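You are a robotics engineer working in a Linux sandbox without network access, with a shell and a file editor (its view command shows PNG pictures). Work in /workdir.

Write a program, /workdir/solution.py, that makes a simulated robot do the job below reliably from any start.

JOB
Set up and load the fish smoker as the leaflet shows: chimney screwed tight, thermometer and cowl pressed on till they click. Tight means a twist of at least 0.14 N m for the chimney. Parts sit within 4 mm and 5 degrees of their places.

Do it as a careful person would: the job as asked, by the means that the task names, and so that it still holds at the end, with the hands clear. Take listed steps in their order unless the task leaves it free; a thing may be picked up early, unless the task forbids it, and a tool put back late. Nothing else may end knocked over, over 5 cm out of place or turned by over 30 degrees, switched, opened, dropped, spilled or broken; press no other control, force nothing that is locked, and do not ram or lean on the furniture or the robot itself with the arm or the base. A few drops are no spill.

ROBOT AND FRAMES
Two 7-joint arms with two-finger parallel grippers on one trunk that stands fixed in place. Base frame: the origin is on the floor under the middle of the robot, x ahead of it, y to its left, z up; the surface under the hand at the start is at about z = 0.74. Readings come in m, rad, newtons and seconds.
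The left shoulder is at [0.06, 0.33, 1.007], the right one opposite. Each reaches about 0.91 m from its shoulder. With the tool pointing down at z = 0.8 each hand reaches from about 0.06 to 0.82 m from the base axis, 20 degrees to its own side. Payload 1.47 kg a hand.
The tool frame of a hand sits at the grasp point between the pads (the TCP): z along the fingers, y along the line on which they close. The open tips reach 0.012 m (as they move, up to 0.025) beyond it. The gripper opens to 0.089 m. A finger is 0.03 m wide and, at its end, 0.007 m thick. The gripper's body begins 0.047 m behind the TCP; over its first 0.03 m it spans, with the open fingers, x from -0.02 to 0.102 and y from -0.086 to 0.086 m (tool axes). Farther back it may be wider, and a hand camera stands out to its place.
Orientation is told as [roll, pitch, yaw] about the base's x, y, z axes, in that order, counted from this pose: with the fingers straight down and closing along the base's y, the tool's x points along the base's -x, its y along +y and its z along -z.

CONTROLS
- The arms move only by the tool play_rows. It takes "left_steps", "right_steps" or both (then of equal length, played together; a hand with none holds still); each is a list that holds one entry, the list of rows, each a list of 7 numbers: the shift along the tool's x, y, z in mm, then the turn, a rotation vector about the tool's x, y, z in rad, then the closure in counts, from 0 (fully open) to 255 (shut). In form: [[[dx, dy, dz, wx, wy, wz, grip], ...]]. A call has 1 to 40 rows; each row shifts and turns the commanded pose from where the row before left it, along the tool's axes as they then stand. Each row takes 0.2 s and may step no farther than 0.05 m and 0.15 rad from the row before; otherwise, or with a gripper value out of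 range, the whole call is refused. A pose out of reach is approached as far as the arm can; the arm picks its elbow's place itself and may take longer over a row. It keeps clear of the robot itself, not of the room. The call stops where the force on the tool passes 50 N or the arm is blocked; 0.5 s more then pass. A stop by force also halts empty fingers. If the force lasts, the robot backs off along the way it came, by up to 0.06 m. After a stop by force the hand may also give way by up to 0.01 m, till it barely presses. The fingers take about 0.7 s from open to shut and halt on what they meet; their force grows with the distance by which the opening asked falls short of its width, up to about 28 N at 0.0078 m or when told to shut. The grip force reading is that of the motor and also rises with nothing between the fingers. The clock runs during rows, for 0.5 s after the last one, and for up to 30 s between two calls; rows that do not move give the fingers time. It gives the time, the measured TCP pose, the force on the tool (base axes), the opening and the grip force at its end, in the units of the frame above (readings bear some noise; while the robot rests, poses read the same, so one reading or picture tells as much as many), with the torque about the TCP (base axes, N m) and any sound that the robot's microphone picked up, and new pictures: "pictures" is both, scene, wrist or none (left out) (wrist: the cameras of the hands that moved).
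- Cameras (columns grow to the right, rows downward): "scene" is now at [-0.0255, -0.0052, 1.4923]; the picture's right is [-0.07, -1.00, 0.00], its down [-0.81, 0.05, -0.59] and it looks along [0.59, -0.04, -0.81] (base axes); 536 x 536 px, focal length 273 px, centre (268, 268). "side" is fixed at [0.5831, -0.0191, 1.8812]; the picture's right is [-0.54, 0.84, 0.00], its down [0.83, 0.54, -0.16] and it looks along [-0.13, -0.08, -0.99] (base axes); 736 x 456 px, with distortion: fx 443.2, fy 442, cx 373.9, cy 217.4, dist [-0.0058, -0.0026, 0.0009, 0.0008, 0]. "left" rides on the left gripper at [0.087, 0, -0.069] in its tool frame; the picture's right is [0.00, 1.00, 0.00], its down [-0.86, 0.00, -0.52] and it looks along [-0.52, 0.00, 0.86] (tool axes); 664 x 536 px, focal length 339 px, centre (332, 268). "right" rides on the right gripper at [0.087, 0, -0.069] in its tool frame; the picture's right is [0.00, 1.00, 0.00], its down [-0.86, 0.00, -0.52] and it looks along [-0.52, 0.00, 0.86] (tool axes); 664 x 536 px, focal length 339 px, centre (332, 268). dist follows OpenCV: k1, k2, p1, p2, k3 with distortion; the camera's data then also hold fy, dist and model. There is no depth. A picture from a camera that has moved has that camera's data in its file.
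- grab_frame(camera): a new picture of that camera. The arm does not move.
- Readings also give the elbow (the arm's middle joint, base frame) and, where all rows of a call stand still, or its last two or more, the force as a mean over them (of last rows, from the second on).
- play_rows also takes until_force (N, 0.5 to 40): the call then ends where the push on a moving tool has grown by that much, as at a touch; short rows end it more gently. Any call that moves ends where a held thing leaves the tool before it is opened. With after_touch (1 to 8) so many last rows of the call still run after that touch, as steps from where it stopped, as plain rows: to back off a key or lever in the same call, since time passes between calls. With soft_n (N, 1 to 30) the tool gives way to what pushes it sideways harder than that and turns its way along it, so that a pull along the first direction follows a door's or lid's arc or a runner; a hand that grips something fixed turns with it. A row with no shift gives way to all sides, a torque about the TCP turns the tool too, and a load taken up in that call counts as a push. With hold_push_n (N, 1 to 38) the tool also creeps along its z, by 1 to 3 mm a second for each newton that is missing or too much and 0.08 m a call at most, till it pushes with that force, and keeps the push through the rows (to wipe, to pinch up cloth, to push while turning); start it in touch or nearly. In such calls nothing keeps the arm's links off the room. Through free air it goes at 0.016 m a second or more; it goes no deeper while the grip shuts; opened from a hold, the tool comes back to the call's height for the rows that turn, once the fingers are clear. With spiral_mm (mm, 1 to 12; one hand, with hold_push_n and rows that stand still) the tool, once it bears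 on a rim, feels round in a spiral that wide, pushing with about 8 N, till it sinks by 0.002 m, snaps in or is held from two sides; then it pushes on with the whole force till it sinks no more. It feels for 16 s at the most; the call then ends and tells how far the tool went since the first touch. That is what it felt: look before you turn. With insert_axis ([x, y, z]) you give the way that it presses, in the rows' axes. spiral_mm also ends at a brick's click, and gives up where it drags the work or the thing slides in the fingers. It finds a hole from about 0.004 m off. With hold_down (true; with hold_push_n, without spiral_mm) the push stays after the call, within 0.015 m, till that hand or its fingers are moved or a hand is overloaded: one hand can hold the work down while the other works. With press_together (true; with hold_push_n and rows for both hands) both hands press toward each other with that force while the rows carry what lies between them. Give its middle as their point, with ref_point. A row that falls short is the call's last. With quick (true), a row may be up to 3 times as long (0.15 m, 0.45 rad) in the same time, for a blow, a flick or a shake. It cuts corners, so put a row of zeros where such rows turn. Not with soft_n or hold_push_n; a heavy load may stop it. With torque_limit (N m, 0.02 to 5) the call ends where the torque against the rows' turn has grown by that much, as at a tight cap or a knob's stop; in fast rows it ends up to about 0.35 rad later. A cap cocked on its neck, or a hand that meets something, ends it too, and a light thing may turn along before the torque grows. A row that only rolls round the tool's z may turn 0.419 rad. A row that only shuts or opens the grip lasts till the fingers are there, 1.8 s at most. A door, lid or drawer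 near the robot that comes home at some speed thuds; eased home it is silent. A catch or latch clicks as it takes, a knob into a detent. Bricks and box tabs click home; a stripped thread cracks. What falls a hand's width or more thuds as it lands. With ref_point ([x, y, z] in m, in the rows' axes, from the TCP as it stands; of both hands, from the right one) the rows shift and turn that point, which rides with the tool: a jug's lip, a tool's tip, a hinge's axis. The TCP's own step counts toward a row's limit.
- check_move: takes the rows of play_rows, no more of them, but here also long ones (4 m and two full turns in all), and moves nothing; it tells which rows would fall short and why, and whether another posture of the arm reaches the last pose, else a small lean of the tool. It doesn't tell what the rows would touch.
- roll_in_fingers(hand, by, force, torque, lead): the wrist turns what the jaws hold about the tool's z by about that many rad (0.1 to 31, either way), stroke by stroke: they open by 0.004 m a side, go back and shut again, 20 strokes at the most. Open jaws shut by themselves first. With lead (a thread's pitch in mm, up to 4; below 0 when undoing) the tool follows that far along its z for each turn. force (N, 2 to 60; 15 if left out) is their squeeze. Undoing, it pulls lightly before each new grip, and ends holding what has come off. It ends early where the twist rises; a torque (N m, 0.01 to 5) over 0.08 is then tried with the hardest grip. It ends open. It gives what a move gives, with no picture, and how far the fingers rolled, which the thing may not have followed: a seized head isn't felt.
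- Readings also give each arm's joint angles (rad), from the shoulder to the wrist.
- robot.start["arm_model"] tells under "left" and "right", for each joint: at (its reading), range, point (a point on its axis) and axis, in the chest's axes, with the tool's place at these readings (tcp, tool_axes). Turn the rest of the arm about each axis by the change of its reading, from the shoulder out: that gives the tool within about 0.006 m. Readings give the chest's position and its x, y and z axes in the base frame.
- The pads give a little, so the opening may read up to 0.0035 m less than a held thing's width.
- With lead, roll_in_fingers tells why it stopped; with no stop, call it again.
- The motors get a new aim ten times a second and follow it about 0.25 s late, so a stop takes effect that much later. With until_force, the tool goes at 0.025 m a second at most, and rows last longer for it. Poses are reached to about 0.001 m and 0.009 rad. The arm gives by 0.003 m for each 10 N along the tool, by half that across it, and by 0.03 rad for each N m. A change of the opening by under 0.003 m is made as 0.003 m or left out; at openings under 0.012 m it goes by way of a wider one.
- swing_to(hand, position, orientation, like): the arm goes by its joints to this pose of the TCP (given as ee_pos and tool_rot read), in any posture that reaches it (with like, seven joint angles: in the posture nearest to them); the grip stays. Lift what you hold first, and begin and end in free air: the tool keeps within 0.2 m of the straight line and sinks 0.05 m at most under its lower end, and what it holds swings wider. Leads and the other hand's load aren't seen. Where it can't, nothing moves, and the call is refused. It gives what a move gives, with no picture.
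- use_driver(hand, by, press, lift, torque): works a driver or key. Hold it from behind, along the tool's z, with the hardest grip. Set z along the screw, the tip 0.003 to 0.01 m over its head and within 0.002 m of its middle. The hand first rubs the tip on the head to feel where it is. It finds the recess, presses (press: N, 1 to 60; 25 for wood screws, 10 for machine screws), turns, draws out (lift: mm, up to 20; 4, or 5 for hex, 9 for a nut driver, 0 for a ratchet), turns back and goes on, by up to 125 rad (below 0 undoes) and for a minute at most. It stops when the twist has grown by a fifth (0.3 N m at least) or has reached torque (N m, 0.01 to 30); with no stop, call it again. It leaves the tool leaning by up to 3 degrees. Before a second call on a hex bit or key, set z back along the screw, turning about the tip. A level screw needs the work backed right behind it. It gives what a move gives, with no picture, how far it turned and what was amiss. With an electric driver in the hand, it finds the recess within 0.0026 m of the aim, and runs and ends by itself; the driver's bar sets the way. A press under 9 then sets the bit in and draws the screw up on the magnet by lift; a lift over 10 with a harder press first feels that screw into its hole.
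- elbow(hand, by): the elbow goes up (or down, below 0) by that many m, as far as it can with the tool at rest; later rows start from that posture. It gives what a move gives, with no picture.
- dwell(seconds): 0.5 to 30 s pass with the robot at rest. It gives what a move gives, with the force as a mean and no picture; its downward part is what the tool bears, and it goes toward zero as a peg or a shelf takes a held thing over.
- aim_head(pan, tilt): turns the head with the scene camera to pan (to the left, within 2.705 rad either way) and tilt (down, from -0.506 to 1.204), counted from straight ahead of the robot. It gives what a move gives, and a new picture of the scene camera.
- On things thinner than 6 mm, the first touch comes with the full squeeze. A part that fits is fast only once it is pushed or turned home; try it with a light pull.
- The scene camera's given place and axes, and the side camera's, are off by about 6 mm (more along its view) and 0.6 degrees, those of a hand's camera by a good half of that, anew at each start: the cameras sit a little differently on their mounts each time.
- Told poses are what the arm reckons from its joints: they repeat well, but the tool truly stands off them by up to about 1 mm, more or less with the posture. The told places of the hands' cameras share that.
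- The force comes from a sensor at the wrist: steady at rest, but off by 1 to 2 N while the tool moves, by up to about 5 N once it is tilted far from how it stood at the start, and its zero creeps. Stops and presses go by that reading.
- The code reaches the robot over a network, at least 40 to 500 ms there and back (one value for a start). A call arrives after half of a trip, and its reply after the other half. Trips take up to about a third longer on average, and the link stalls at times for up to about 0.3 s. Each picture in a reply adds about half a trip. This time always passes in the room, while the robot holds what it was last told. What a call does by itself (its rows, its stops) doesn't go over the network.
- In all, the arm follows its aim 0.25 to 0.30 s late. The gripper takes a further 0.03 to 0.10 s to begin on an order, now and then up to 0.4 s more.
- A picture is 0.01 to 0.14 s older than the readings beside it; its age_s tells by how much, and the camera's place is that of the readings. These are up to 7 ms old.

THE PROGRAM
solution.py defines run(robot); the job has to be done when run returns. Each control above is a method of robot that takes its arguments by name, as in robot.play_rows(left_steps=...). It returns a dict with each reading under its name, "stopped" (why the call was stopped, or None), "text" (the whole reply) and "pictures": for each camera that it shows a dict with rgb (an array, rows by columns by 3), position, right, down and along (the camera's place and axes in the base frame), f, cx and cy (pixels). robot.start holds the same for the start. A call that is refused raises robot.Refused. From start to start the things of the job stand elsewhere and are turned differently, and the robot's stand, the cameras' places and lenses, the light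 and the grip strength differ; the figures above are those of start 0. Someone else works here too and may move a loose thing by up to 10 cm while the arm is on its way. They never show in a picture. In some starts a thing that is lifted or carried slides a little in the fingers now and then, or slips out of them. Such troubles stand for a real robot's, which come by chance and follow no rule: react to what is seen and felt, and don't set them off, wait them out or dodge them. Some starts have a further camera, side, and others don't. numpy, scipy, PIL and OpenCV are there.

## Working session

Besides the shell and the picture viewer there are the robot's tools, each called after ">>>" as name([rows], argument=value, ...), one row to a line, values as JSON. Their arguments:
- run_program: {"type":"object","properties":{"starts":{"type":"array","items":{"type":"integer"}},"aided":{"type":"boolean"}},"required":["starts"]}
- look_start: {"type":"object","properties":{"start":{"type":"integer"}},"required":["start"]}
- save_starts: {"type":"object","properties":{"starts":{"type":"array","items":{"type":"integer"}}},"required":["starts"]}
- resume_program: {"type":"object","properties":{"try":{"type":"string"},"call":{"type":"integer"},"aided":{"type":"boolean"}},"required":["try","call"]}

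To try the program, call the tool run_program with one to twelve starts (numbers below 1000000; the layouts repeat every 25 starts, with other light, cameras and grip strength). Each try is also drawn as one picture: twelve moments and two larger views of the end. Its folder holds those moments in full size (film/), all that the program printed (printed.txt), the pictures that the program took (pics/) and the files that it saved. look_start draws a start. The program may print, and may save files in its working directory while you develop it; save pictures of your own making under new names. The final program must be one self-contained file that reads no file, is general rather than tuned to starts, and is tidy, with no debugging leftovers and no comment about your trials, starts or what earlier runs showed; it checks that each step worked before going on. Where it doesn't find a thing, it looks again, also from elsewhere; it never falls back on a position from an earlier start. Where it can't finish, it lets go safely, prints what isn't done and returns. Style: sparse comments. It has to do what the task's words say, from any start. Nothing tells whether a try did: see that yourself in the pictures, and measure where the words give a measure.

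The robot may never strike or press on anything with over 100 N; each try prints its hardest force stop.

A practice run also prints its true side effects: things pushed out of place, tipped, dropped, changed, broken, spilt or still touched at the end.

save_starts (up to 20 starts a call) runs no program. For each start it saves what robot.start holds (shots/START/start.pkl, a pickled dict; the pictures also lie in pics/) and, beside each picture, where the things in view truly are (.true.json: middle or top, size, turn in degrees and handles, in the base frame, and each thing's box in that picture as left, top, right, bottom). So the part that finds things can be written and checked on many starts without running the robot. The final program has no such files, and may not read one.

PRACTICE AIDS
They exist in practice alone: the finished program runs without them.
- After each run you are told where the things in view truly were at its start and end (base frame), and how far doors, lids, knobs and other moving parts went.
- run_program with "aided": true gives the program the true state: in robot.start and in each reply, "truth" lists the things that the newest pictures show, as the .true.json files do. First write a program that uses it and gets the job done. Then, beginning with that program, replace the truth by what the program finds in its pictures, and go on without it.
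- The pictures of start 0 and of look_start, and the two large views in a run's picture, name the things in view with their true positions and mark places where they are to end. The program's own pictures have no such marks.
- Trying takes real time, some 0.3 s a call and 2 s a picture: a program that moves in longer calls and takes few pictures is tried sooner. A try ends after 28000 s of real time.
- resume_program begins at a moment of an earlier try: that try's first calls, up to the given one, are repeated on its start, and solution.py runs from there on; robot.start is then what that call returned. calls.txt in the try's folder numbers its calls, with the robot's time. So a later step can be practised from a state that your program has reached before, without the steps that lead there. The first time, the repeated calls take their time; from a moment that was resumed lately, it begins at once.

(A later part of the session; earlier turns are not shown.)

```bash
cd /workdir && cat src/80_work.py
```

```text
# ---------------------------------------------------------------- looking, picking and placing

SEATED = (4, 4, 2, 0.6, 0.6, 2)
NUDGES = [(0, 0, 0), (0, 0, 0), (-2, 0, 0), (2, 0, 0), (0, 2, 0), (0, -2, 0)]
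TILTS = [(0, 0, 6), (0, 0, -6), (0, 0, 12), (0, 0, -12)]


class Worker(Scene):
    def travel(self, hand, goal):
        path = self.way(hand, goal)
        if path is None:
            raise Trouble(f"the {hand.name} hand has no clear way")
        hand.follow(path)

    def park(self, hand):
        """Draws the hand up and in, and swings it to its rest from there."""
        if norm(hand.pose - hand.rest) < 5 and not hand.twisted():
            return
        wrist = (backed(hand.pose, 250)[:3, 3] - hand.chain.shoulder) * [1, 1, 0]
        inward = -unit(wrist) * max(0, norm(wrist) - 440)
        if norm((hand.pose - self.other(hand).pose)[:2, 3]) < 200:
            inward = inward + 130 * hand.side * Y
        high = shifted(hand.pose, inward + Z * max(0, 1070 - hand.pose[2, 3]))
        try:
            self.travel(hand, high)
        except Trouble:
            hand.play(hand.rows([shifted(backed(hand.pose, 20), 30 * Z), high], 20), until_force=10)
        hand.swing(hand.rest)

    def use(self, hand):
        self.park(self.other(hand))
        if hand.twisted():
            self.park(hand)

    def tour(self, hand, stops):
        views = []
        for T in stops:
            if norm(hand.pose - T) > 1:
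                self.travel(hand, T)
            views.append(hand.look())
        return views

    def overview(self, shift):
        views = []
        for hand, (outer, inner) in zip(self.hands, ((280, 20), (-450, -170))):
            self.park(self.other(hand))
            self.park(hand)
            hand.open(89)
            shots = []
            for x, y, z, lean in ((500, outer, 1150, 30), (500, inner, 1150, 30), (430, inner, 1050, 25)):
                self.travel(hand, tool(np.add((x, y, z), shift), 0, rad(lean)))
                shots.append(hand.picture())
            if hand.mount is None:
                hand.mount = find_mount([hand.robot.start["pictures"][hand.name], *map(first, shots)])
            views += [hand.view(*shot) for shot in shots]
        return views

    def survey(self, *sought):
        """Looks over the table, again and from elsewhere till the parts sought have shown."""
        top = [part for part in (self.plate, self.chamber, self.lid) if part.done][-1:] or [self.box]
        unseen = top + [part for part in self.large[1:] if not part.done]
        for shift in ((0, 0, 0), (-50, 50, 20), (40, 30, -25)):
            with contextlib.suppress(Trouble):
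                atlas = Atlas(self.overview(shift))
                unseen = [part for part in unseen if not self.locate(atlas, part)]
                if self.box.local is None or self.stand.local is None:
                    continue
                if all(rod.local is None for rod in self.rods):
                    self.hang_rods(atlas.views)
                sought = [part for part in sought if (part in unseen if part in self.large else not self.seek(atlas, part))]
                if not sought:
                    return

    def seek(self, atlas, part):
        """Goes up close to the places where a small part may be till it is sure how the part lies."""
        centres = self.suspects(atlas, part)
        best, part.local = (None, LIKELY if part.round else SURE), None
        for centre in centres:
            with contextlib.suppress(Trouble):
                hand, poses = self.viewpoints(centre)
                self.use(hand)
                views = self.tour(hand, poses)
                found = find_loose(views, part, centre, self.things())
                self.log("study", part, views, *found)
                best = max(best, found, key=second)
            if best[1] > SURE:
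                break
        part.set(best[0], None)
        return part.local is not None

    def refit(self, part, views, *spreads, **how):
        T, score = best_fit(views, part.shape, part.pose, spreads, self.things(part, *[h.load for h in self.hands]), **how)
        self.log("fit", part, views, T, score)
        if score < SEEN:
            raise Trouble(f"the {part.name} is not where it was")
        part.set(T, part.on)

    def refit_base(self, part, views):
        part.base.level()
        self.refit(part.base, views, SEATED)

    def refit_held(self, hand, view):
        """Measures the load, which may have slid down or turned between the pads."""
        part = hand.load
        pads, spreads = hand.pads(), [(0.1, 0.05, 7, 0.3, 0.5, 0.3), (5, 0.15, 8, 0.3, 8, 0.4)]
        if part.round:
            pads, spreads = hand.pose, [(2, 0.2, 2, 2, 4, 2), (5, 0.2, 7, 4, 12, 4)]
        elif part is self.chamber:
            spreads = [(0.1, 0.05, 1.5, 4, 0.5, 0.3), (5, 0.15, 8, 4, 8, 0.4)]
        T, score = best_fit([view], part.shape, part.pose, spreads, self.things(part), inv(part.pose) @ pads)
        self.log("held", part, [view], T, score)
        if score < SEEN:
            raise Trouble(f"the {part.name} does not sit in the fingers as it should")
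        part.set(T, hand)

    def sight(self, hand, stop):
        """Views from the stop and from a pose beside it, whichever is nearer first."""
        asides = np.array([shifted(stop @ pose(v), 15 * Z) for v in (40 * Y, -40 * Y, -40 * X, 40 * X)])
        cost = rate(hand.chain, asides, [hand.opening] * 4, self.obstacles(), 0, 6)
        stops = [asides[cost.argmin()]] * int(cost.min() < np.inf) + [stop]
        return self.tour(hand, stops[::-1] if norm(hand.pose - stop) < 5 else stops)

    def glance(self, hand, part, grip, *spreads):
        """Comes close to the grip; gives the part's pose as it shows from there, and how well that fits."""
        other = self.other(hand)
        self.travel(hand, backed(part.pose @ grip.pose, HOVER))
        hand.move(backed(part.pose @ grip.pose, APPROACH))
        view, hiding = hand.look(), self.things(part) + [(Balls(gripper_balls(other.opening)), other.pose)]
        found = best_fit([view], part.shape, part.pose, [(3, 3, 2, 2, 2, 0), *spreads], hiding)
        self.log("glance", part, [view], *found)
        return found

    def grasp(self, hand, part, grip):
        goal = part.pose @ grip.pose
        hand.move(backed(goal, APPROACH))
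        if hand.feel(goal, 6, 4) < max(2.5, grip.bite - 4):
            if self.state["stopped"]:
                hand.move(backed(hand.pose, 1.5))
            short = (inv(hand.pose) @ goal)[2, 3]
            hand.shut()
            self.log("grip", part, hand, short)
            if max(grip.width - 4.5, 1.5) < hand.opening < grip.width + 2.5:
                hand.load, hand.origin, hand.width = part, (part.pose, part.on), hand.opening
                part.set(hand.pose @ pose(short * Z) @ inv(grip.pose), hand)
                return
            hand.open(grip.wide)
        part.failed.append(goal)
        hand.move(backed(goal, HOVER))
        raise Trouble(f"the fingers did not get round the {part.name}")

    def let_go(self, hand, on):
        part = hand.load
        if part.on is hand:
            part.set(part.pose, on)
        hand.open(hand.width + 2 * RELEASE + 2)
        hand.load = None
        hand.move(backed(hand.pose, CLEAR), slack=CLEAR - 18)

    def pick(self, part):
        """Takes the part up; gives the hand that can seat it, or None if there is none."""
        measured = None
        for _ in range(4):
            cost, hand, grip = self.choose(part, self.hands)
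            if measured not in (None, hand):
                _, hand, grip = min((cost + 3, hand, grip), self.choose(part, [measured]), key=first)
            if hand is None:
                return None
            self.use(hand)
            hand.open(grip.wide)
            if measured is hand:
                if self.glance(hand, part, grip)[1] < SEEN:
                    hand.move(backed(hand.pose, HOVER - APPROACH))
                    raise Trouble(f"the {part.name} has moved")
                self.grasp(hand, part, grip)
                if part in self.rods and angle(part.pose[:3, 2], Z) > rad(8):
                    self.draw_out(hand)
                return self.hand_over(hand) if grip in part.holds else hand
            if part is self.lid and part.base and part.misfit()[0] > 50:
                self.refit_base(part, self.sight(hand, backed(part.seat @ grip.pose, HOVER)))
            self.refit(part, self.sight(hand, backed(part.pose @ grip.pose, HOVER)), part.spread)
            measured = hand
        raise Trouble(f"no hand suits the {part.name}")

    def hand_over(self, giver):
        part, taker = giver.load, self.other(giver)
        _, goal, grip = self.meeting(giver, part, inv(part.local))
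        if goal is None:
            raise Trouble(f"the hands cannot meet with the {part.name}")
        self.travel(giver, goal)
        with contextlib.suppress(Trouble):
            self.refit_held(giver, giver.look())
        taker.open(grip.wide)
        T, score = self.glance(taker, part, grip, (7, 7, 6, 10, 10, 0))
        if score > FOUND:
            part.set(T, giver)
        self.grasp(taker, part, grip)
        taker.origin = pose(giver.origin[0][:3, 3] + 10 * Z), None
        self.let_go(giver, None)
        self.park(giver)
        return taker

    def measure(self, hand, views):
        """Measures the load and what takes it; the lid hides the chamber, which is measured beforehand."""
        views.append(hand.look())
        self.refit_held(hand, views[-1])
        if hand.load is not self.lid:
            self.refit_base(hand.load, views)

    def draw_out(self, hand):
        """Lifts a rod that has fallen askew gently; if it was caught under a rail before, it is turned aside first."""
        start, rod = hand.pose, hand.load
        turned = pose(start[:3, 3], 0.35 * (-1, 0, 1)[rod.setbacks % 3] * Z) @ pose(turn=start[:3, :3])
        hand.play(hand.rows([turned, shifted(turned, 100 * rod.pose[:3, 2])], 5, 0.03), until_force=5, soft_n=1)
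        if hand.pose[2, 3] < start[2, 3] + 60:
            hand.move(start)
            self.let_go(hand, None)
            raise Trouble("the rod is caught")

    def carry(self, hand):
        """Carries the load to the entry of its seat; gives the slant of the way in."""
        part = hand.load
        for _, _, turn, slant in self.puts(hand, part, [Held(hand)]):
            path = self.way(hand, part.above(part.rise, slant) @ turn @ inv(part.local))
            if path:
                part.local = part.local @ inv(turn)
                hand.follow(path)
                return slant
        raise Trouble(f"the {part.name} has no way to its place")

    def enter(self, hand, slant):
        """Takes the load from the entry to just above its seat."""
        part = hand.load
        entry = part.above(part.rise, slant) @ inv(part.local)
        hand.move(entry)
        if hand.feel(part.above(part.near) @ inv(part.local), 10, 5) > 6:
            hand.move(entry)
            raise Trouble(f"the {part.name} catches on its way in")

    def wiggle(self, hand, aim):
        """Circles and twists the load lightly on its rim, so that it sinks in."""
        seat, turns = hand.load.seat, np.linspace(0, 2 * np.pi, 30)
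        sizes = np.sqrt(np.abs(np.sin(turns / 2)))
        steps = [flat(2.5 * s * np.sin(3 * a), 2.5 * s * np.cos(3 * a), -1.5, rad(1.2) * s * np.sin(2 * a)) for a, s in zip(turns, sizes)]
        hand.play(hand.rows([seat @ step @ inv(seat) @ aim for step in steps]) + hand.still(2))

    def lower(self, hand):
        """Takes the load to its seat and down till it rests; tries to either side where it catches on an edge."""
        part, views = hand.load, []
        slant = self.carry(hand)
        self.measure(hand, views)
        self.enter(hand, slant)
        for x, y, tilt in NUDGES + TILTS * (part is self.thermometer):
            self.measure(hand, views)
            aim, views = part.seat @ inv(part.local), []
            pads = aim @ inv(hand.pose) @ hand.pads()
            aim = pads @ pose((x, y, 0), rad(tilt) * Y) @ inv(pads) @ aim
            hand.move(shifted(aim, (part.near - 2) * Z))
            hand.feel(shifted(aim, -6 * Z), 10 if part.round else 6, 1.2)
            self.log("down", part, hand, aim)
            for _ in range(3 * (part in (self.lid, self.chimney))):
                if hand.holds() and hand.pose[2, 3] - aim[2, 3] > part.rest + 1.1:
                    self.wiggle(hand, shifted(aim, part.rest * Z))
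                    self.log("down", part, hand, aim)
            if not hand.holds():
                raise Trouble(f"the {part.name} left the fingers")
            if hand.pose[2, 3] - aim[2, 3] < part.proud:
                return
            hand.move(shifted(aim, (part.near + 3) * Z))
        raise Trouble(f"the {part.name} does not go down into its place")

    def set_down(self, hand):
        """Takes the load to a seat that leaves it room all round."""
        self.enter(hand, self.carry(hand))
        hand.feel(hand.load.above(-20) @ inv(hand.load.local), 6, 1.5)

    def put_back(self, hand):
        """Stands the load where it came from, or failing that on whatever is below it."""
        part, (T, on) = hand.load, hand.origin
        try:
            with part.bound_for(T, None):
                self.set_down(hand)
        except Trouble:
            if hand.holds():
                hand.feel(shifted(hand.pose, -350 * Z), 6, 4)
        if hand.holds():
            part.set(part.pose, on)

    def empty(self, hand):
        """Frees the hand. A load that has slipped out is first looked for at the nearer end of its way."""
        part = hand.load
        hand.play(hand.still(4))
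        if hand.holds():
            with contextlib.suppress(Trouble):
                self.park(self.other(hand))
            self.put_back(hand)
        if not hand.holds():
            part.set(*min(hand.origin, (part.seat, part.base), key=lambda end: norm((end[0] - part.pose)[:2, 3])))
        self.let_go(hand, None)
```

```bash
cd /workdir && cat src/90_run.py dev/dbg.py
```

```text
# ---------------------------------------------------------------- the job

TWIST = 0.21


class Job(Worker):
    def tighten(self, hand):
        """Turns on in small steps; tells whether the wrist has come to bear the twist."""
        idle = hand.read("wrist_torque")[2]
        hand.shut()
        for _ in range(45):
            hand.play([[0, 0, 0, 0, 0, 0.015, hand.grip]] + hand.still(2))
            self.log("twist", hand.load, round(hand.read("wrist_torque")[2] - idle, 2))
            if hand.read("wrist_torque")[2] - idle > TWIST - 0.02:
                return hand.holds()
        return False

    def screw(self, hand):
        """Runs the chimney down its thread; if it binds early or does not come tight, it is taken out again."""
        rolled = 0
        for _ in range(3):
            stopped = hand.call("roll_in_fingers", hand=hand.name, by=20, force=20, torque=TWIST, lead=2)
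            rolled += abs(self.state["fingers rolled"])
            self.log("roll", hand.load, rolled, hand.pose[:3, 3], stopped)
            if stopped:
                break
        if rolled < 3 * np.pi or not self.tighten(hand):
            for _ in range(2):
                if hand.call("roll_in_fingers", hand=hand.name, by=-20, force=20, lead=-2):
                    break
            hand.shut()
            raise Trouble("the chimney does not come tight")
        self.chimney.fasten()

    def press(self, part):
        """Presses on the fitting with the shut fingertips till it clicks."""
        hand, goal = self.pressing(part)
        self.use(hand)
        hand.shut()
        self.travel(hand, shifted(goal, 28 * Z))
        for force in (30, 38):
            hand.feel(shifted(goal, -40 * Z), force, 1.5, soft_n=3)
            self.log("down", part, hand, goal)
            if self.state["sounds"] & {"snap", "click"}:
                part.fasten()
            if part.done or hand.pose[2, 3] < goal[2, 3] - 5:
                break
        hand.move(shifted(goal, CLEAR * Z))
        if not part.done:
            raise Trouble(f"the {part.name} does not click")

    def check(self, hand, part):
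        views = self.sight(hand, hand.pose)
        part.level()
        if part not in (self.chamber, self.lid):
            with contextlib.suppress(Trouble):
                self.refit_base(part, views)
        self.refit(part, views, (3, 3, 1, 1, 1, 2), (5, 5, 10, 6, 6, 4), lead=0.025)
        aside, raised, turned = part.misfit()
        self.log("misfit", part, part.misfit())
        if aside > 3.5 or raised > 4 or turned > 4.5:
            raise Trouble(f"the {part.name} sits {aside:.1f} mm aside, {raised:.1f} mm high and {turned:.1f} degrees off")
        part.done = True

    def shift(self, part, earlier=()):
        """Moves the part to a stopover, if there is one."""
        spot = self.stopover(part, earlier)
        if spot:
            with part.bound_for(*spot):
                hand = self.pick(part)
                if hand:
                    (self.lower if part.base else self.set_down)(hand)
                    self.let_go(hand, part.base)
            if part.round:
                self.find(part)

    def make_room(self):
        """Moves aside the fittings that the smoker would wall in."""
        for i, part in enumerate(self.fittings):
            earlier = [self.chamber, self.lid, *self.fittings[:i]]
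            with foreseen(earlier):
                walled_in = part.local is not None and self.choose(part, self.hands)[0] > 11
            if walled_in:
                with contextlib.suppress(Trouble):
                    self.shift(part, earlier)
                self.free_hands()

    def fetch(self, part):
        """Takes the part up, by way of a stopover where no single grip gets it to its seat."""
        hand = self.pick(part)
        if hand is None:
            self.shift(part)
            hand = self.pick(part)
        if hand is None:
            raise Trouble(f"no grip takes the {part.name} to its place")
        return hand

    def seat(self, part):
        hand = self.fetch(part)
        self.state["sounds"] = set()
        self.lower(hand)
        if part is self.chimney:
            self.screw(hand)
        self.let_go(hand, part.base)
        if not part.round:
            self.check(hand, part)
        elif not part.done:
            self.press(part)

    def free_hands(self):
        for hand in self.hands:
            if hand.load:
                with contextlib.suppress(Trouble):
                    self.empty(hand)

    def find(self, *parts):
        self.survey(*parts)
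        for part in parts:
            if part.local is None:
                raise Trouble(f"the {part.name} is nowhere to be seen")

    def fit_in(self, *parts):
        """Seats the parts one by one; one that keeps failing waits for the others."""
        unknown = [part for part in (self.box, self.stand, *parts) if part.local is None]
        if unknown:
            self.find(*unknown)
        queue = self.share(parts) if len(parts) > 1 else list(parts)
        while queue:
            part = queue[0]
            try:
                if part.setbacks:
                    self.find(part)
                self.seat(part)
            except Trouble as trouble:
                part.setbacks += 1
                if part.setbacks == 6:
                    raise
                print(f"Trying again: {trouble}.")
                self.free_hands()
                if part.setbacks % 2 == 0:
                    queue.append(queue.pop(0))
            queue = [part for part in queue if not part.done]

    def assemble(self):
        self.survey(*self.large, *self.fittings)
        self.fit_in(*self.pans)
        self.fit_in(self.plate)
        self.make_room()
        self.fit_in(self.chamber)
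        self.fit_in(*self.sprats)
        self.fit_in(*self.salmon)
        self.fit_in(self.lid)
        self.survey(*self.fittings)
        for part in self.fittings:
            self.fit_in(part)

    def run(self):
        try:
            self.assemble()
        except Exception as trouble:
            print(f"Giving up: {trouble}.")
            self.free_hands()
        for hand in self.hands[::-1]:
            with contextlib.suppress(Trouble):
                self.park(hand)
        left = [part.name for part in self.parts if part.grips and not part.done]
        print("Not done: " + ", ".join(left) if left else "The smoker is set up and loaded.")


def run(robot):
    Job(robot).run()


# ---------------------------------------------------------------- dev
import pickle,time,base64,traceback
np.set_printoptions(precision=1,suppress=True,linewidth=200)
def _delta(A,B):
    D=inv(A)@B;return np.r_[D[:3,3],np.degrees(rotvec(D))]
_N=[0]
_print=print
def print(*a,show=True,**k):
    _print(*a,file=open('log.txt','a'))
    if a and str(a[0]).startswith(('Trying','Giving','Not done','The smoker')): _print(*a)
def _draw(tag,views,items):
    ims=[]
    for v in views:
        im=v.rgb.copy()
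        for k,p in enumerate(items(v)):
            for q in p: cv2.circle(im,tuple(np.round(q*8).astype(int)),6,[(255,0,0),(0,255,0)][k%2],-1,cv2.LINE_AA,3)
        ims.append(im)
    cv2.imwrite(f'f{_N[0]:03d}_{tag}.jpg',np.hstack(ims)[:,:,::-1],[1,88])
def _log(self,kind,part,*a):
    n=part.name.split()[-1] if 'rod' not in part.name else part.name.split()[0];t=f"{self.state['time']:.0f}/{self.hands[0].robot.n}"
    if kind in('fit','held','study','glance'):
        views,T,score=a;_N[0]+=1
        print(t,_N[0],kind,n,_delta(part.pose,T) if kind!='study' else (T[:3,3],T[:3,2].round(2).tolist()),round(score,2),flush=True)
        _draw(kind+'_'+n,views if kind=='study' else views[-1:],lambda v:[v.trace(part.shape,T,self.things(part))[1]])
        with open('fits.pkl','ab') as f: pickle.dump((_N[0],kind,part.name,T if kind=='study' else part.pose,T,score,[(cv2.imencode('.png',v.rgb)[1],v.T,v.f,v.centre,np.packbits(v.free),[([p.name for p in self.parts if p.shape is a][0],b) for a,b in v.loads]) for v in views],[(p.name,p.pose) for p in self.parts if p.local is not None and p is not part]),f)
    elif kind=='locate':
        T=a[1];print(t,'locate',n,None if T is None else (T[:3,3],round(np.degrees(yaw_of(T)))),round(a[2],2))
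    elif kind=='grip':
        h=a[0];print(t,'grip',n,h.name,round(h.opening,1),h.read('grasp_force'),'short',round(a[1],1),'lean',round(np.degrees(angle(h.pose[:3,2],-Z))),h.read('force'),h.read('joint angles'))
    elif kind=='down':
        h,g=a;print(t,'down',n,h.pose[:3,3]-g[:3,3],np.degrees(rotvec(h.pose@inv(g))).round(2).tolist(),h.read('force'),(self.state['stopped'] or '')[:40])
    else: print(t,kind,n,*[np.array(x) if isinstance(x,tuple) else x for x in a])
Scene.log=_log
class Counted:
    def __init__(s,r,n=0): s.r,s.n,s.start,s.Refused=r,n,r.start,r.Refused
    def __getattr__(s,k):
        def f(**a):
            s.n+=1;out=getattr(s.r,k)(**a)
            if k!='grab_frame': open('texts.txt','a').write(f"--- {s.n} {k} { {x:y for x,y in a.items() if 'steps' not in x} }\n{out['text']}\n")
            return out
        return f
def _ckpt(J,tag):
    ix=lambda o:None if o is None else (J.parts+J.hands).index(o)
    d=dict(n=J.hands[0].robot.n,state={k:v for k,v in J.state.items() if k not in('pictures','truth')},hands=[(h.mount,h.grip,ix(h.load),h.origin and (h.origin[0],ix(h.origin[1])),h.width) for h in J.hands],
      parts=[(ix(p.on),p.local,ix(p.base),p.place,p.done) for p in J.parts])
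    pickle.dump(d,open(f"ck_{d['n']:03d}_{tag}.pkl",'wb'))
def _restore(cls,robot,blob):
    d=pickle.loads(base64.b64decode(blob));R=Counted(robot,d['n']);R.start={**d['state'],**robot.start};J=cls(R);A=J.parts+J.hands;ob=lambda i:None if i is None else A[i]
    for h,(m,g,l,o,*w) in zip(J.hands,d['hands']): h.mount,h.grip,h.load,h.origin,h.width=m,g,ob(l),o and (o[0],ob(o[1])),(w or [27.6])[0]
    for p,(o,l,b,pl,dn) in zip(J.parts,d['parts']): p.on,p.local,p.base,p.place,p.done=ob(o),l,ob(b),pl,dn
    return J
_seat,_survey,_share,_pick=Job.seat,Job.survey,Job.share,Job.pick
_SKIP=[False]
def _d(J,p):
    if p.done: return
    _SKIP[0]=False;_seat(J,p);_ckpt(J,p.name.replace(' ','_'))
def _s(J,*a):
    if _SKIP[0] and len(a)>2 and not (len(a)==3 and not J.chimney.done and 'lid' in CKNAME): return
    _survey(J,*a);_ckpt(J,'survey')
def _p(J,p):
    for h in J.hands:
        if h.load is p: return h
    return _pick(J,p)
Job.seat,Job.survey,Job.pick=_d,_s,_p
Job.share=lambda J,P: list(P) if _SKIP[0] and any(p.done for p in P) else _share(J,P)
_room=Job.make_room
Job.make_room=lambda J: J.chamber.done or _room(J)
_giveup=Job.assemble
def _a(J):
    try: _giveup(J)
    except Trouble: raise
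    except Exception: print(traceback.format_exc());_print(traceback.format_exc());raise
Job.assemble=_a
def _job(robot):
    _SKIP[0]=bool(CK)
    return _restore(Job,robot,CK) if CK else Job(Counted(robot))
def run(robot): _job(robot).run()
CK=None;CKNAME=''
```

```bash
cd /workdir && ls runs/036_start143 | head -200 | tr '\n' ' '; echo; tail -n 90 runs/036_start143/log.txt
```

```text
calls.txt ck_084_survey.pkl ck_110_wood_chip_pan.pkl ck_136_wood_chip_pan.pkl ck_163_drip_plate.pkl ck_198_smoke_chamber.pkl ck_238_sprat_rod.pkl ck_268_sprat_rod.pkl ck_294_sprat_rod.pkl ck_633_survey.pkl ck_675_survey.pkl ck_717_survey.pkl ck_759_survey.pkl ck_801_survey.pkl f001_study_chimney.jpg f002_study_thermometer.jpg f003_study_thermometer.jpg f004_study_cowl.jpg f005_fit_pan.jpg f006_glance_pan.jpg f007_held_pan.jpg f008_fit_box.jpg f009_held_pan.jpg f010_fit_box.jpg f011_fit_box.jpg f012_fit_pan.jpg f013_fit_pan.jpg f014_glance_pan.jpg f015_held_pan.jpg f016_fit_box.jpg f017_held_pan.jpg f018_fit_box.jpg f019_fit_box.jpg f020_fit_pan.jpg f021_fit_plate.jpg f022_glance_plate.jpg f023_held_plate.jpg f024_fit_box.jpg f025_held_plate.jpg f026_fit_box.jpg f027_fit_box.jpg f028_fit_plate.jpg f029_fit_chamber.jpg f030_glance_chamber.jpg f031_held_chamber.jpg f032_fit_box.jpg f033_held_chamber.jpg f034_fit_box.jpg f035_held_chamber.jpg f036_fit_box.jpg f037_held_chamber.jpg f038_fit_box.jpg f039_fit_chamber.jpg f040_fit_sprat.jpg f041_glance_sprat.jpg f042_held_sprat.jpg f043_fit_chamber.jpg f044_held_sprat.jpg f045_fit_chamber.jpg f046_held_sprat.jpg f047_fit_chamber.jpg f048_held_sprat.jpg f049_fit_chamber.jpg f050_held_sprat.jpg f051_fit_chamber.jpg f052_fit_chamber.jpg f053_fit_sprat.jpg f054_fit_sprat.jpg f055_glance_sprat.jpg f056_held_sprat.jpg f057_fit_chamber.jpg f058_held_sprat.jpg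 f059_fit_chamber.jpg f060_fit_chamber.jpg f061_fit_sprat.jpg f062_fit_sprat.jpg f063_glance_sprat.jpg f064_held_sprat.jpg f065_fit_chamber.jpg f066_held_sprat.jpg f067_fit_chamber.jpg f068_fit_chamber.jpg f069_fit_sprat.jpg f070_fit_sprat.jpg f071_glance_sprat.jpg f072_study_sprat.jpg f073_study_sprat.jpg f074_study_sprat.jpg f075_study_sprat.jpg f076_study_sprat.jpg f077_study_sprat.jpg f078_study_sprat.jpg f079_study_sprat.jpg f080_study_sprat.jpg f081_study_sprat.jpg f082_study_sprat.jpg f083_study_sprat.jpg f084_study_sprat.jpg f085_study_sprat.jpg f086_study_sprat.jpg f087_study_sprat.jpg f088_study_sprat.jpg f089_study_sprat.jpg f090_study_sprat.jpg f091_study_sprat.jpg f092_study_sprat.jpg f093_study_sprat.jpg f094_study_sprat.jpg f095_study_sprat.jpg film film.png fits.pkl log.txt pics printed.txt solution.py texts.txt 
534/219 45 fit chamber [-0.  -1.1 -1.7  0.   0.2  0.1] 0.49
538/221 down sprat [ 0.4 -0.  11.8] [-0.2, -0.78, -0.17] [-0.7  0.1  2.3] stopped in row 8 (left hand): the force 
540/223 46 held sprat [-0.   0.   0.4  0.1  0.   0.1] 0.79
540/223 47 fit chamber [ 0.1  0.3 -1.1  0.4  0.1 -0.2] 0.6
545/225 down sprat [0.7 0.1 3.5] [0.15, 0.23, -0.12] [-0.6  0.1  1.4] stopped in row 15 (left hand): the force
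547/227 48 held sprat [ 0.  -0.5 -0.  -1.7 -0.1 -0.2] 0.71
547/227 49 fit chamber [ 0.1 -1.  -1.2  0.1  0.4  0.2] 0.59
551/229 down sprat [ 0.2 -0.4 12.6] [0.03, -0.36, -0.09] [-0.6  0.4  2.1] stopped in row 7 (left hand): the force 
552/231 50 held sprat [ 0.1 -0.1 -0.4 -0.3 -0.2 -0.2] 0.76
552/231 51 fit chamber [ 0.3  0.8 -1.1  0.2  0.3  0. ] 0.6
558/233 down sprat [0.1 0.2 2.9] [-0.12, 0.06, -0.19] [-0.1 -0.3  0.9] stopped in row 15 (left hand): the force
564/238 52 fit chamber [-0.1  0.5 -0.6  0.5  0.1 -0.2] 0.53
564/238 53 fit sprat [-0.1  0.7 -1.1  0.2  0.2  0.4] 0.7
564/238 misfit sprat [ 1.2 -0.9  0.4]
586/248 54 fit sprat [-0.1 -3.4 -0.5 -0.2  1.3  0.1] 0.68
593/252 55 glance sprat [ 0.3 -0.2  0.6  0.3 -0.4 -0. ] 0.72
600/255 grip sprat right 6.0 27.1 short -0.2 lean 25 [-1.   0.1 -0.1] [ 0.4  1.1  0.6  0.9 -0.9  1.   1. ]
606/258 56 held sprat [-0.2 -0.4 -0.3 -0.5  0.6 -0.2] 0.61
606/258 57 fit chamber [-1.8 -1.6  0.4  0.   0.5 -0.3] 0.57
614/261 58 held sprat [ 0.1  0.1  0.2  0.  -0.1 -0. ] 0.58
614/261 59 fit chamber [0.4 0.4 0.4 0.3 0.7 0. ] 0.48
620/263 down sprat [ 1.2  0.2 -0.8] [-0.09, 0.15, 0.14] [-1.1  0.4 -0.8] stopped in row 16 (right hand): the forc
626/268 60 fit chamber [-0.1 -0.8  0.3 -0.   0.5  0. ] 0.54
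626/268 61 fit sprat [-0.1 -0.3 -0.5 -0.1  0.5  0.2] 0.62
626/268 misfit sprat [ 0.8 -0.3  0.6]
636/274 62 fit sprat [-0.1 -3.8 -0.7  0.2  0.6  0.2] 0.71
642/278 63 glance sprat [ 0.5  0.3  0.6 -0.2  0.1 -0. ] 0.7
648/281 grip sprat right 6.0 27.5 short 0.9 lean 35 [-1.   0.4  0.1] [ 0.5  1.1  0.5  0.9 -1.1  0.9  1.2]
654/284 64 held sprat [ 0.1  0.  -4.2 -0.3 -0.1  0.1] 0.65
654/284 65 fit chamber [-1.  -0.3 -0.7 -0.1  0.5  0.1] 0.59
662/287 66 held sprat [ 0.1 -0.  -0.  -0.  -0.2  0.1] 0.66
662/287 67 fit chamber [ 0.8  0.3  0.3  0.   0.2 -0.1] 0.47
668/289 down sprat [-0.1 -0.6 -1.3] [-0.26, 0.02, -0.01] [-1.4 -1.1 -0.2] stopped in row 16 (right hand): the forc
673/294 68 fit chamber [-0.3 -0.4 -0.6 -0.3  0.5 -0.1] 0.49
673/294 69 fit sprat [-1.3 -0.3 -0.1  0.3  0.5  0. ] 0.64
673/294 misfit sprat [0.7 0.3 0.5]
688/302 70 fit sprat [ 0.7 -2.7 -1.7  0.2  0.9  0.1] 0.73
694/306 71 glance sprat [-0.3 -0.6 -0.1  0.6  0.2  0. ] 0.75
700/309 grip sprat left 6.0 27.2 short 0.2 lean 35 [-0.8  0.2  0.3] [-0.   0.5  0.2  1.9 -0.9  0.2  0.9]
Trying again: the left hand was held up: stopped in row 11 (left hand): the held thing left the tool; the commanded pose is now the measured one.
751/339 locate chamber (array([ 691.3, -182.1,  785.2]), -93) 0.46
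751/339 locate rod (array([724.8, 118.8, 738.6]), -88) 0.5
751/339 locate board (array([ 533.3, -185.6,  741.3]), -91) 0.62
751/339 locate lid (array([ 557.3, -508.5,  742.6]), -91) 0.51
783/350 72 study sprat (array([678.7, -68.6, 908. ]), [0.03, -1.0, 0.09]) 0.32
816/363 73 study sprat (array([769. ,  52. , 822.5]), [-0.99, 0.03, -0.16]) 0.21
854/378 74 study sprat (array([628.6, -63.9, 804.5]), [-0.12, -0.99, -0.09]) 0.21
878/388 75 study sprat (array([ 778.9, -119.9,  851.5]), [0.09, 0.56, 0.82]) 0.22
907/399 76 study sprat (array([ 673.8, -279. ,  857.1]), [0.04, 0.97, 0.24]) 0.32
944/412 77 study sprat (array([ 617.1, -316. ,  785.2]), [-0.08, 0.98, -0.17]) 0.18
975/424 78 study sprat (array([ 675.7, -161.6,  901.2]), [-0.04, 0.38, 0.92]) 0.28
1013/438 79 study sprat (array([ 671.9, -215.2,  899.2]), [0.96, -0.08, -0.25]) 0.26
1081/473 80 study sprat (array([ 803. , -382.7,  831.1]), [0.76, -0.04, 0.65]) 0.06
1101/481 81 study sprat (array([ 792.2, -320. ,  840.7]), [0.22, -0.6, 0.77]) -0.05
1123/490 82 study sprat (array([ 773.3, -276.9,  860. ]), [0.03, -0.88, 0.47]) 0.28
1154/502 83 study sprat (array([ 618.3, -173.4,  905.4]), [0.99, -0.05, 0.14]) 0.39
1188/515 84 study sprat (array([ 625.2, -257.8,  873.9]), [0.96, -0.07, 0.27]) 0.32
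1219/527 85 study sprat (array([711.5, -70.6, 880.2]), [-0.05, -1.0, 0.0]) 0.36
1253/540 86 study sprat (array([ 674.1, -161.5,  901.9]), [0.23, 0.38, 0.89]) 0.28
1290/554 87 study sprat (array([ 671. , -217.5,  900.9]), [0.97, -0.07, -0.23]) 0.3
1366/592 88 study sprat (array([757. ,  10.6, 823.6]), [-0.04, 0.56, 0.82]) 0.07
1402/606 89 study sprat (array([ 450.4, -366. ,  874.5]), [-0.27, 0.06, 0.96]) -0.78
1433/618 90 study sprat (array([619.5, -77.5, 826.6]), [0.45, 0.87, -0.19]) 0.22
1473/633 91 study sprat (array([728.6, 186.4, 750.1]), [0.16, 0.97, -0.18]) 0.57
Trying again: no grip takes the sprat rod to its place.
1525/660 locate chamber (array([ 690.8, -182.2,  786.4]), -93) 0.45
1525/660 locate rod (array([725. , 118.3, 739.1]), -88) 0.5
1525/660 locate board (array([ 533. , -185.5,  742.2]), -91) 0.63
1525/660 locate lid (array([ 557.4, -507.9,  743.4]), -90) 0.49
1566/675 92 study sprat (array([728.8, 186.3, 749.9]), [0.16, 0.97, -0.18]) 0.59
Trying again: no grip takes the sprat rod to its place.
1618/702 locate chamber (array([ 688.7, -181.3,  783.6]), -93) 0.39
1618/702 locate rod (array([725.5, 118.5, 738.8]), -88) 0.49
1618/702 locate board (array([ 532.2, -184.9,  742.3]), -91) 0.58
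1618/702 locate lid (array([ 557.4, -508.2,  742.9]), -91) 0.52
1659/717 93 study sprat (array([728.7, 186.1, 749.1]), [0.16, 0.98, -0.08]) 0.59
Trying again: no grip takes the sprat rod to its place.
1710/744 locate chamber (array([ 688.9, -182. ,  783.6]), -93) 0.39
1710/744 locate rod (array([725.4, 118.7, 738.8]), -88) 0.48
1710/744 locate board (array([ 532.6, -184.8,  742.5]), -91) 0.56
1710/744 locate lid (array([ 557.6, -507.9,  742.3]), -91) 0.49
1753/759 94 study sprat (array([728.5, 186.1, 749.2]), [0.16, 0.98, -0.09]) 0.58
Trying again: no grip takes the sprat rod to its place.
1805/786 locate chamber (array([ 688.9, -181.4,  783.3]), -93) 0.4
1805/786 locate rod (array([725. , 118.4, 739.1]), -88) 0.5
1805/786 locate board (array([ 531.9, -187.4,  738.5]), -92) 0.59
1805/786 locate lid (array([ 556.8, -508.1,  741.7]), -91) 0.51
1848/801 95 study sprat (array([728.7, 186.1, 749. ]), [0.16, 0.98, -0.09]) 0.61
Giving up: no grip takes the sprat rod to its place.
Not done: smoker lid, sprat rod, salmon rod, salmon rod, chimney, thermometer, chimney cowl
```

View /workdir/runs/036_start143/f095_study_sprat.jpg

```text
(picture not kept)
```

View /workdir/runs/036_start143/film.png

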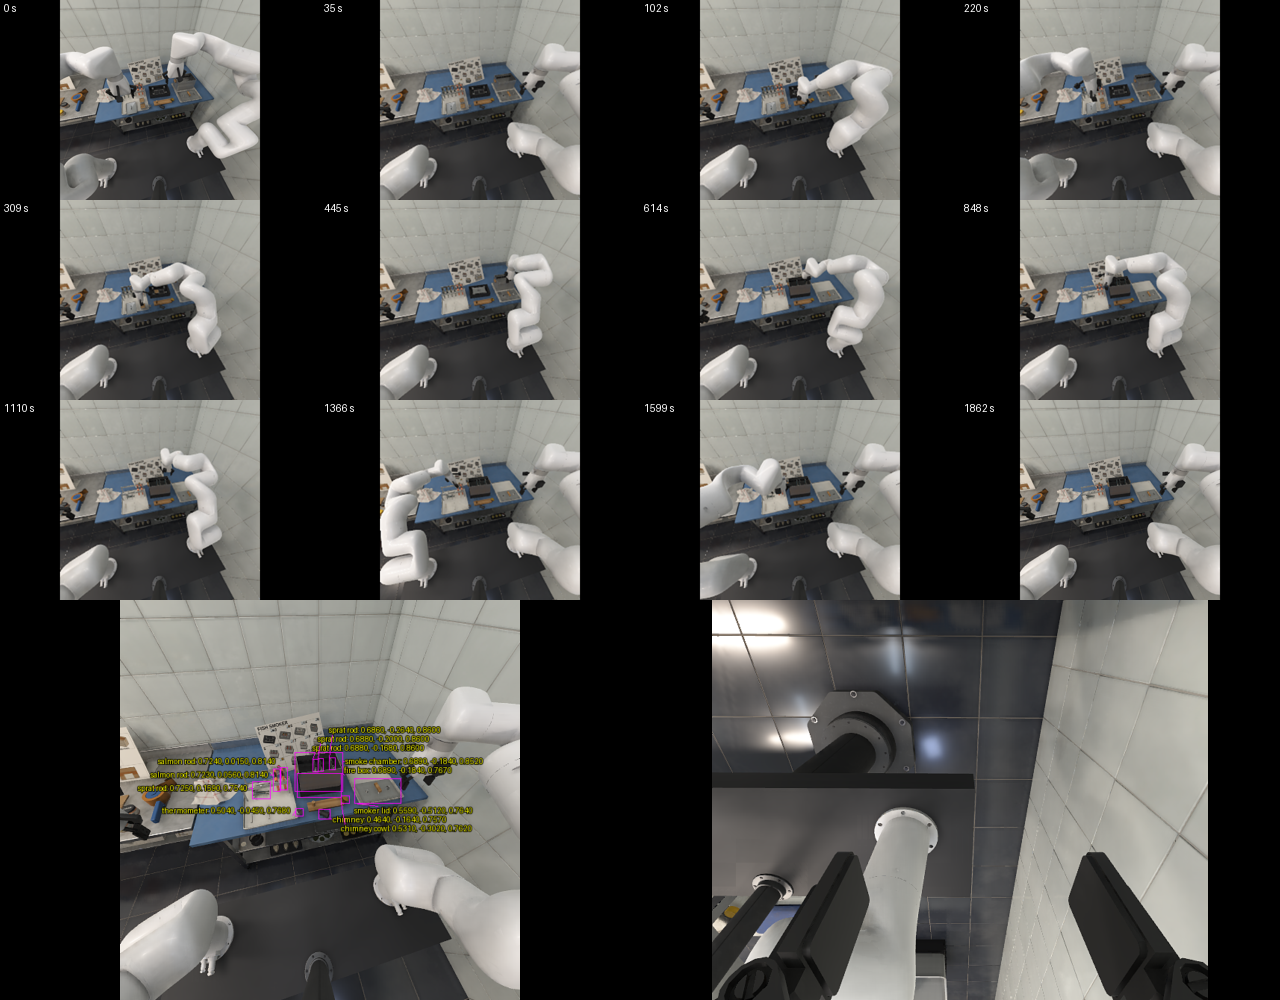

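```bash
cd /workdir && for d in runs/02[0-9]_* runs/03*; do if [ -f $d/log.txt ]; then n=$(grep -c 'Trying' $d/log.txt); e=$(tail -n1 $d/log.txt | cut -c1-40); echo "$d trying=$n | $e"; grep -B1 -E 'left the (tool|fingers)' $d/log.txt | grep -v '^--' | cut -c1-70 | sed 's/^/      /'; fi; done
```

```text
runs/024_start51 trying=5 | Not done: sprat rod, sprat rod, sprat ro
runs/024_start52 trying=5 | 858/461 locate chamber (array([ 570.2, -
runs/024_start53 trying=1 | 678/328 74 fit board [-2.1 -0.3 -0.4  0.
      145/72 grip plate right 8.0 28.2 short -0.2 lean 16 [-0.2  0.1  0. ] [
      Trying again: the right hand was held up: stopped in row 5 (right hand
runs/024_start55 trying=0 | 560/287 69 fit board [ 0.6 -0.9 -1.5 -0.
runs/024_start56 trying=0 | 530/277 67 fit board [ 0.7  1.2 -0.4 -0.
runs/024_start57 trying=1 | 721/341 74 fit board [ 0.1  0.  -0.6 -0.
runs/024_start58 trying=6 | Not done: sprat rod, sprat rod, sprat ro
      294/147 grip sprat left 6.0 27.5 short 0.5 lean 24 [ 0.2 -0.7  0.5] [-
      Trying again: the left hand was held up: stopped in row 6 (left hand):
runs/024_start59 trying=0 | 762/305 72 fit board [ 0.4  0.4 -0.1  0.
runs/024_start63 trying=1 | The smoker is set up and loaded.
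runs/024_start66 trying=1 | 694/344 75 fit board [ 0.6 -2.9 -2.6 -0.
      141/72 grip plate right 8.1 27.9 short -0.1 lean 1 [-0.3  0.3  0. ] [ 
      Trying again: the right hand was held up: stopped in row 8 (right hand
runs/024_start68 trying=1 | 744/333 70 study chimney (array([422.2, 
      505/252 grip lid right 18.0 28.1 short 0.3 lean 1 [-0.5  0.  -0.2] [-0
      Trying again: the right hand was held up: stopped in row 4 (right hand
runs/024_start74 trying=3 | The smoker is set up and loaded.
runs/025_start74 trying=0 | 6.800000000000011
runs/026_start0 trying=0 | [('sprat', [0.55, -0.172, 0.86], -97.0, 
runs/026_start14 trying=1 | [('sprat', [0.641, -0.056, 0.909], -90.0
runs/026_start3 trying=0 | [('sprat', [0.643, -0.116, 0.86], -92.0,
runs/026_start9 trying=5 | Trying again: no hand suits the drip pla
runs/027_start52 trying=0 | 236/134 misfit lid [2.8 1.9] set()
runs/027_start63 trying=0 | 263/136 misfit lid [0.5 0.3] set()
runs/027_start68 trying=0 | 277/132 misfit lid [3. 2.] set()
runs/028_start76 trying=0 | The smoker is set up and loaded.
runs/028_start82 trying=6 | Not done: chimney, thermometer, chimney 
      962/516 grip chimney right 26.9 27.5 short -0.1 lean 1 [0.9 0.9 1.3] [
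      Trying again: the right hand was held up: stopped in row 5 (right hand
runs/028_start83 trying=0 | The smoker is set up and loaded.
runs/028_start84 trying=2 | The smoker is set up and loaded.
      238/89 grip pan left 60.0 28.3 short 0.0 lean 23 [ 0.1 -0.6  0.1] [ 0.
      Trying again: the left hand was held up: stopped in row 5 (left hand):
      805/414 grip lid right 18.0 28.9 short 0.7 lean 1 [-0.4 -0.6  3.2] [-0
      Trying again: the right hand was held up: stopped in row 4 (right hand
runs/028_start87 trying=0 | The smoker is set up and loaded.
runs/028_start88 trying=5 | Not done: thermometer, chimney cowl
runs/028_start99 trying=2 | Not done: thermometer, chimney cowl
runs/029_start102 trying=0 | The smoker is set up and loaded.
runs/029_start104 trying=1 | The smoker is set up and loaded.
      1168/542 grip cowl right 41.3 27.0 short -0.5 lean 25 [-0.4  0.3 -0.5]
      Trying again: the right hand was held up: stopped in row 5 (right hand
runs/029_start105 trying=0 | The smoker is set up and loaded.
runs/029_start107 trying=0 | The smoker is set up and loaded.
runs/029_start113 trying=5 | Not done: smoker lid, sprat rod, salmon 
      570/296 grip sprat left 6.0 27.6 short -0.1 lean 15 [ 0.2 -0.2  0.2] [
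      Trying again: the left hand was held up: stopped in row 11 (left hand)
runs/029_start121 trying=1 | The smoker is set up and loaded.
runs/029_start124 trying=0 | The smoker is set up and loaded.
runs/030_start200 trying=11 | Not done: wood chip pan, wood chip pan, 
runs/030_start203 trying=10 | Not done: wood chip pan, wood chip pan, 
runs/030_start206 trying=8 | Not done: wood chip pan, wood chip pan, 
runs/030_start210 trying=11 | Not done: wood chip pan, wood chip pan, 
      1936/900 grip sprat left 6.0 27.6 short -0.3 lean 2 [-0.2  0.2  0.9] [
      Trying again: the left hand was held up: stopped in row 4 (left hand):
runs/031_start113 trying=0 | Not done: smoker lid, salmon rod, salmon
runs/032_start210 trying=3 | Not done: wood chip pan, wood chip pan, 
runs/033_start210 trying=1 | Not done: wood chip pan, wood chip pan, 
runs/034_start100 trying=0 | The smoker is set up and loaded.
runs/034_start103 trying=0 | The smoker is set up and loaded.
runs/034_start106 trying=0 | The smoker is set up and loaded.
runs/034_start110 trying=2 | The smoker is set up and loaded.
      389/176 grip plate right 8.0 28.0 short 1.0 lean 16 [-0.9 -0.2  3.4] [
      Trying again: the right hand was held up: stopped in row 8 (right hand
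runs/034_start111 trying=0 | The smoker is set up and loaded.
runs/034_start114 trying=1 | The smoker is set up and loaded.
      628/296 grip sprat left 6.0 22.9 short -1.0 lean 25 [-0.1 -0.2  0. ] [
      Trying again: the left hand was held up: stopped in row 9 (left hand):
runs/034_start115 trying=2 | The smoker is set up and loaded.
      442/195 grip sprat right 5.9 26.4 short 0.5 lean 35 [ 0.7 -0.5  1.8] [
      Trying again: the right hand was held up: stopped in row 7 (right hand
      578/258 grip sprat right 5.9 26.2 short -0.5 lean 34 [ 0.1 -0.5 -0.4] 
      Trying again: the right hand was held up: stopped in row 5 (right hand
runs/035_start116 trying=0 | The smoker is set up and loaded.
runs/035_start117 trying=0 | The smoker is set up and loaded.
runs/035_start118 trying=1 | The smoker is set up and loaded.
runs/035_start119 trying=0 | The smoker is set up and loaded.
runs/035_start120 trying=0 | The smoker is set up and loaded.
runs/035_start122 trying=1 | The smoker is set up and loaded.
      395/173 grip chamber right 2.8 25.5 short 0.3 lean 0 [ 0.1  0.1 -0.1] 
      Trying again: the right hand was held up: stopped in row 5 (right hand
runs/035_start123 trying=1 | The smoker is set up and loaded.
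runs/036_start101 trying=4 | The smoker is set up and loaded.
      282/110 grip pan right 50.0 27.8 short -0.4 lean 16 [0.2 0.3 0.1] [ 0.
      Trying again: the right hand was held up: stopped in row 5 (right hand
runs/036_start108 trying=2 | The smoker is set up and loaded.
      260/109 grip pan right 60.0 27.9 short -0.8 lean 1 [ 0.2 -0.2  0.4] [ 
      Trying again: the right hand was held up: stopped in row 9 (right hand
      770/407 grip lid right 18.0 28.3 short 0.3 lean 0 [-2.1 -0.3  2. ] [-0
      Trying again: the right hand was held up: stopped in row 5 (right hand
runs/036_start109 trying=0 | The smoker is set up and loaded.
runs/036_start112 trying=1 | The smoker is set up and loaded.
runs/036_start143 trying=5 | Not done: smoker lid, sprat rod, salmon 
      700/309 grip sprat left 6.0 27.2 short 0.2 lean 35 [-0.8  0.2  0.3] [-
      Trying again: the left hand was held up: stopped in row 11 (left hand)
runs/036_start148 trying=0 | The smoker is set up and loaded.
runs/036_start149 trying=1 | The smoker is set up and loaded.
      1333/601 grip cowl right 41.6 28.2 short 0.3 lean 1 [-0.4  0.   2.1] [
      Trying again: the right hand was held up: stopped in row 12 (right han
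```

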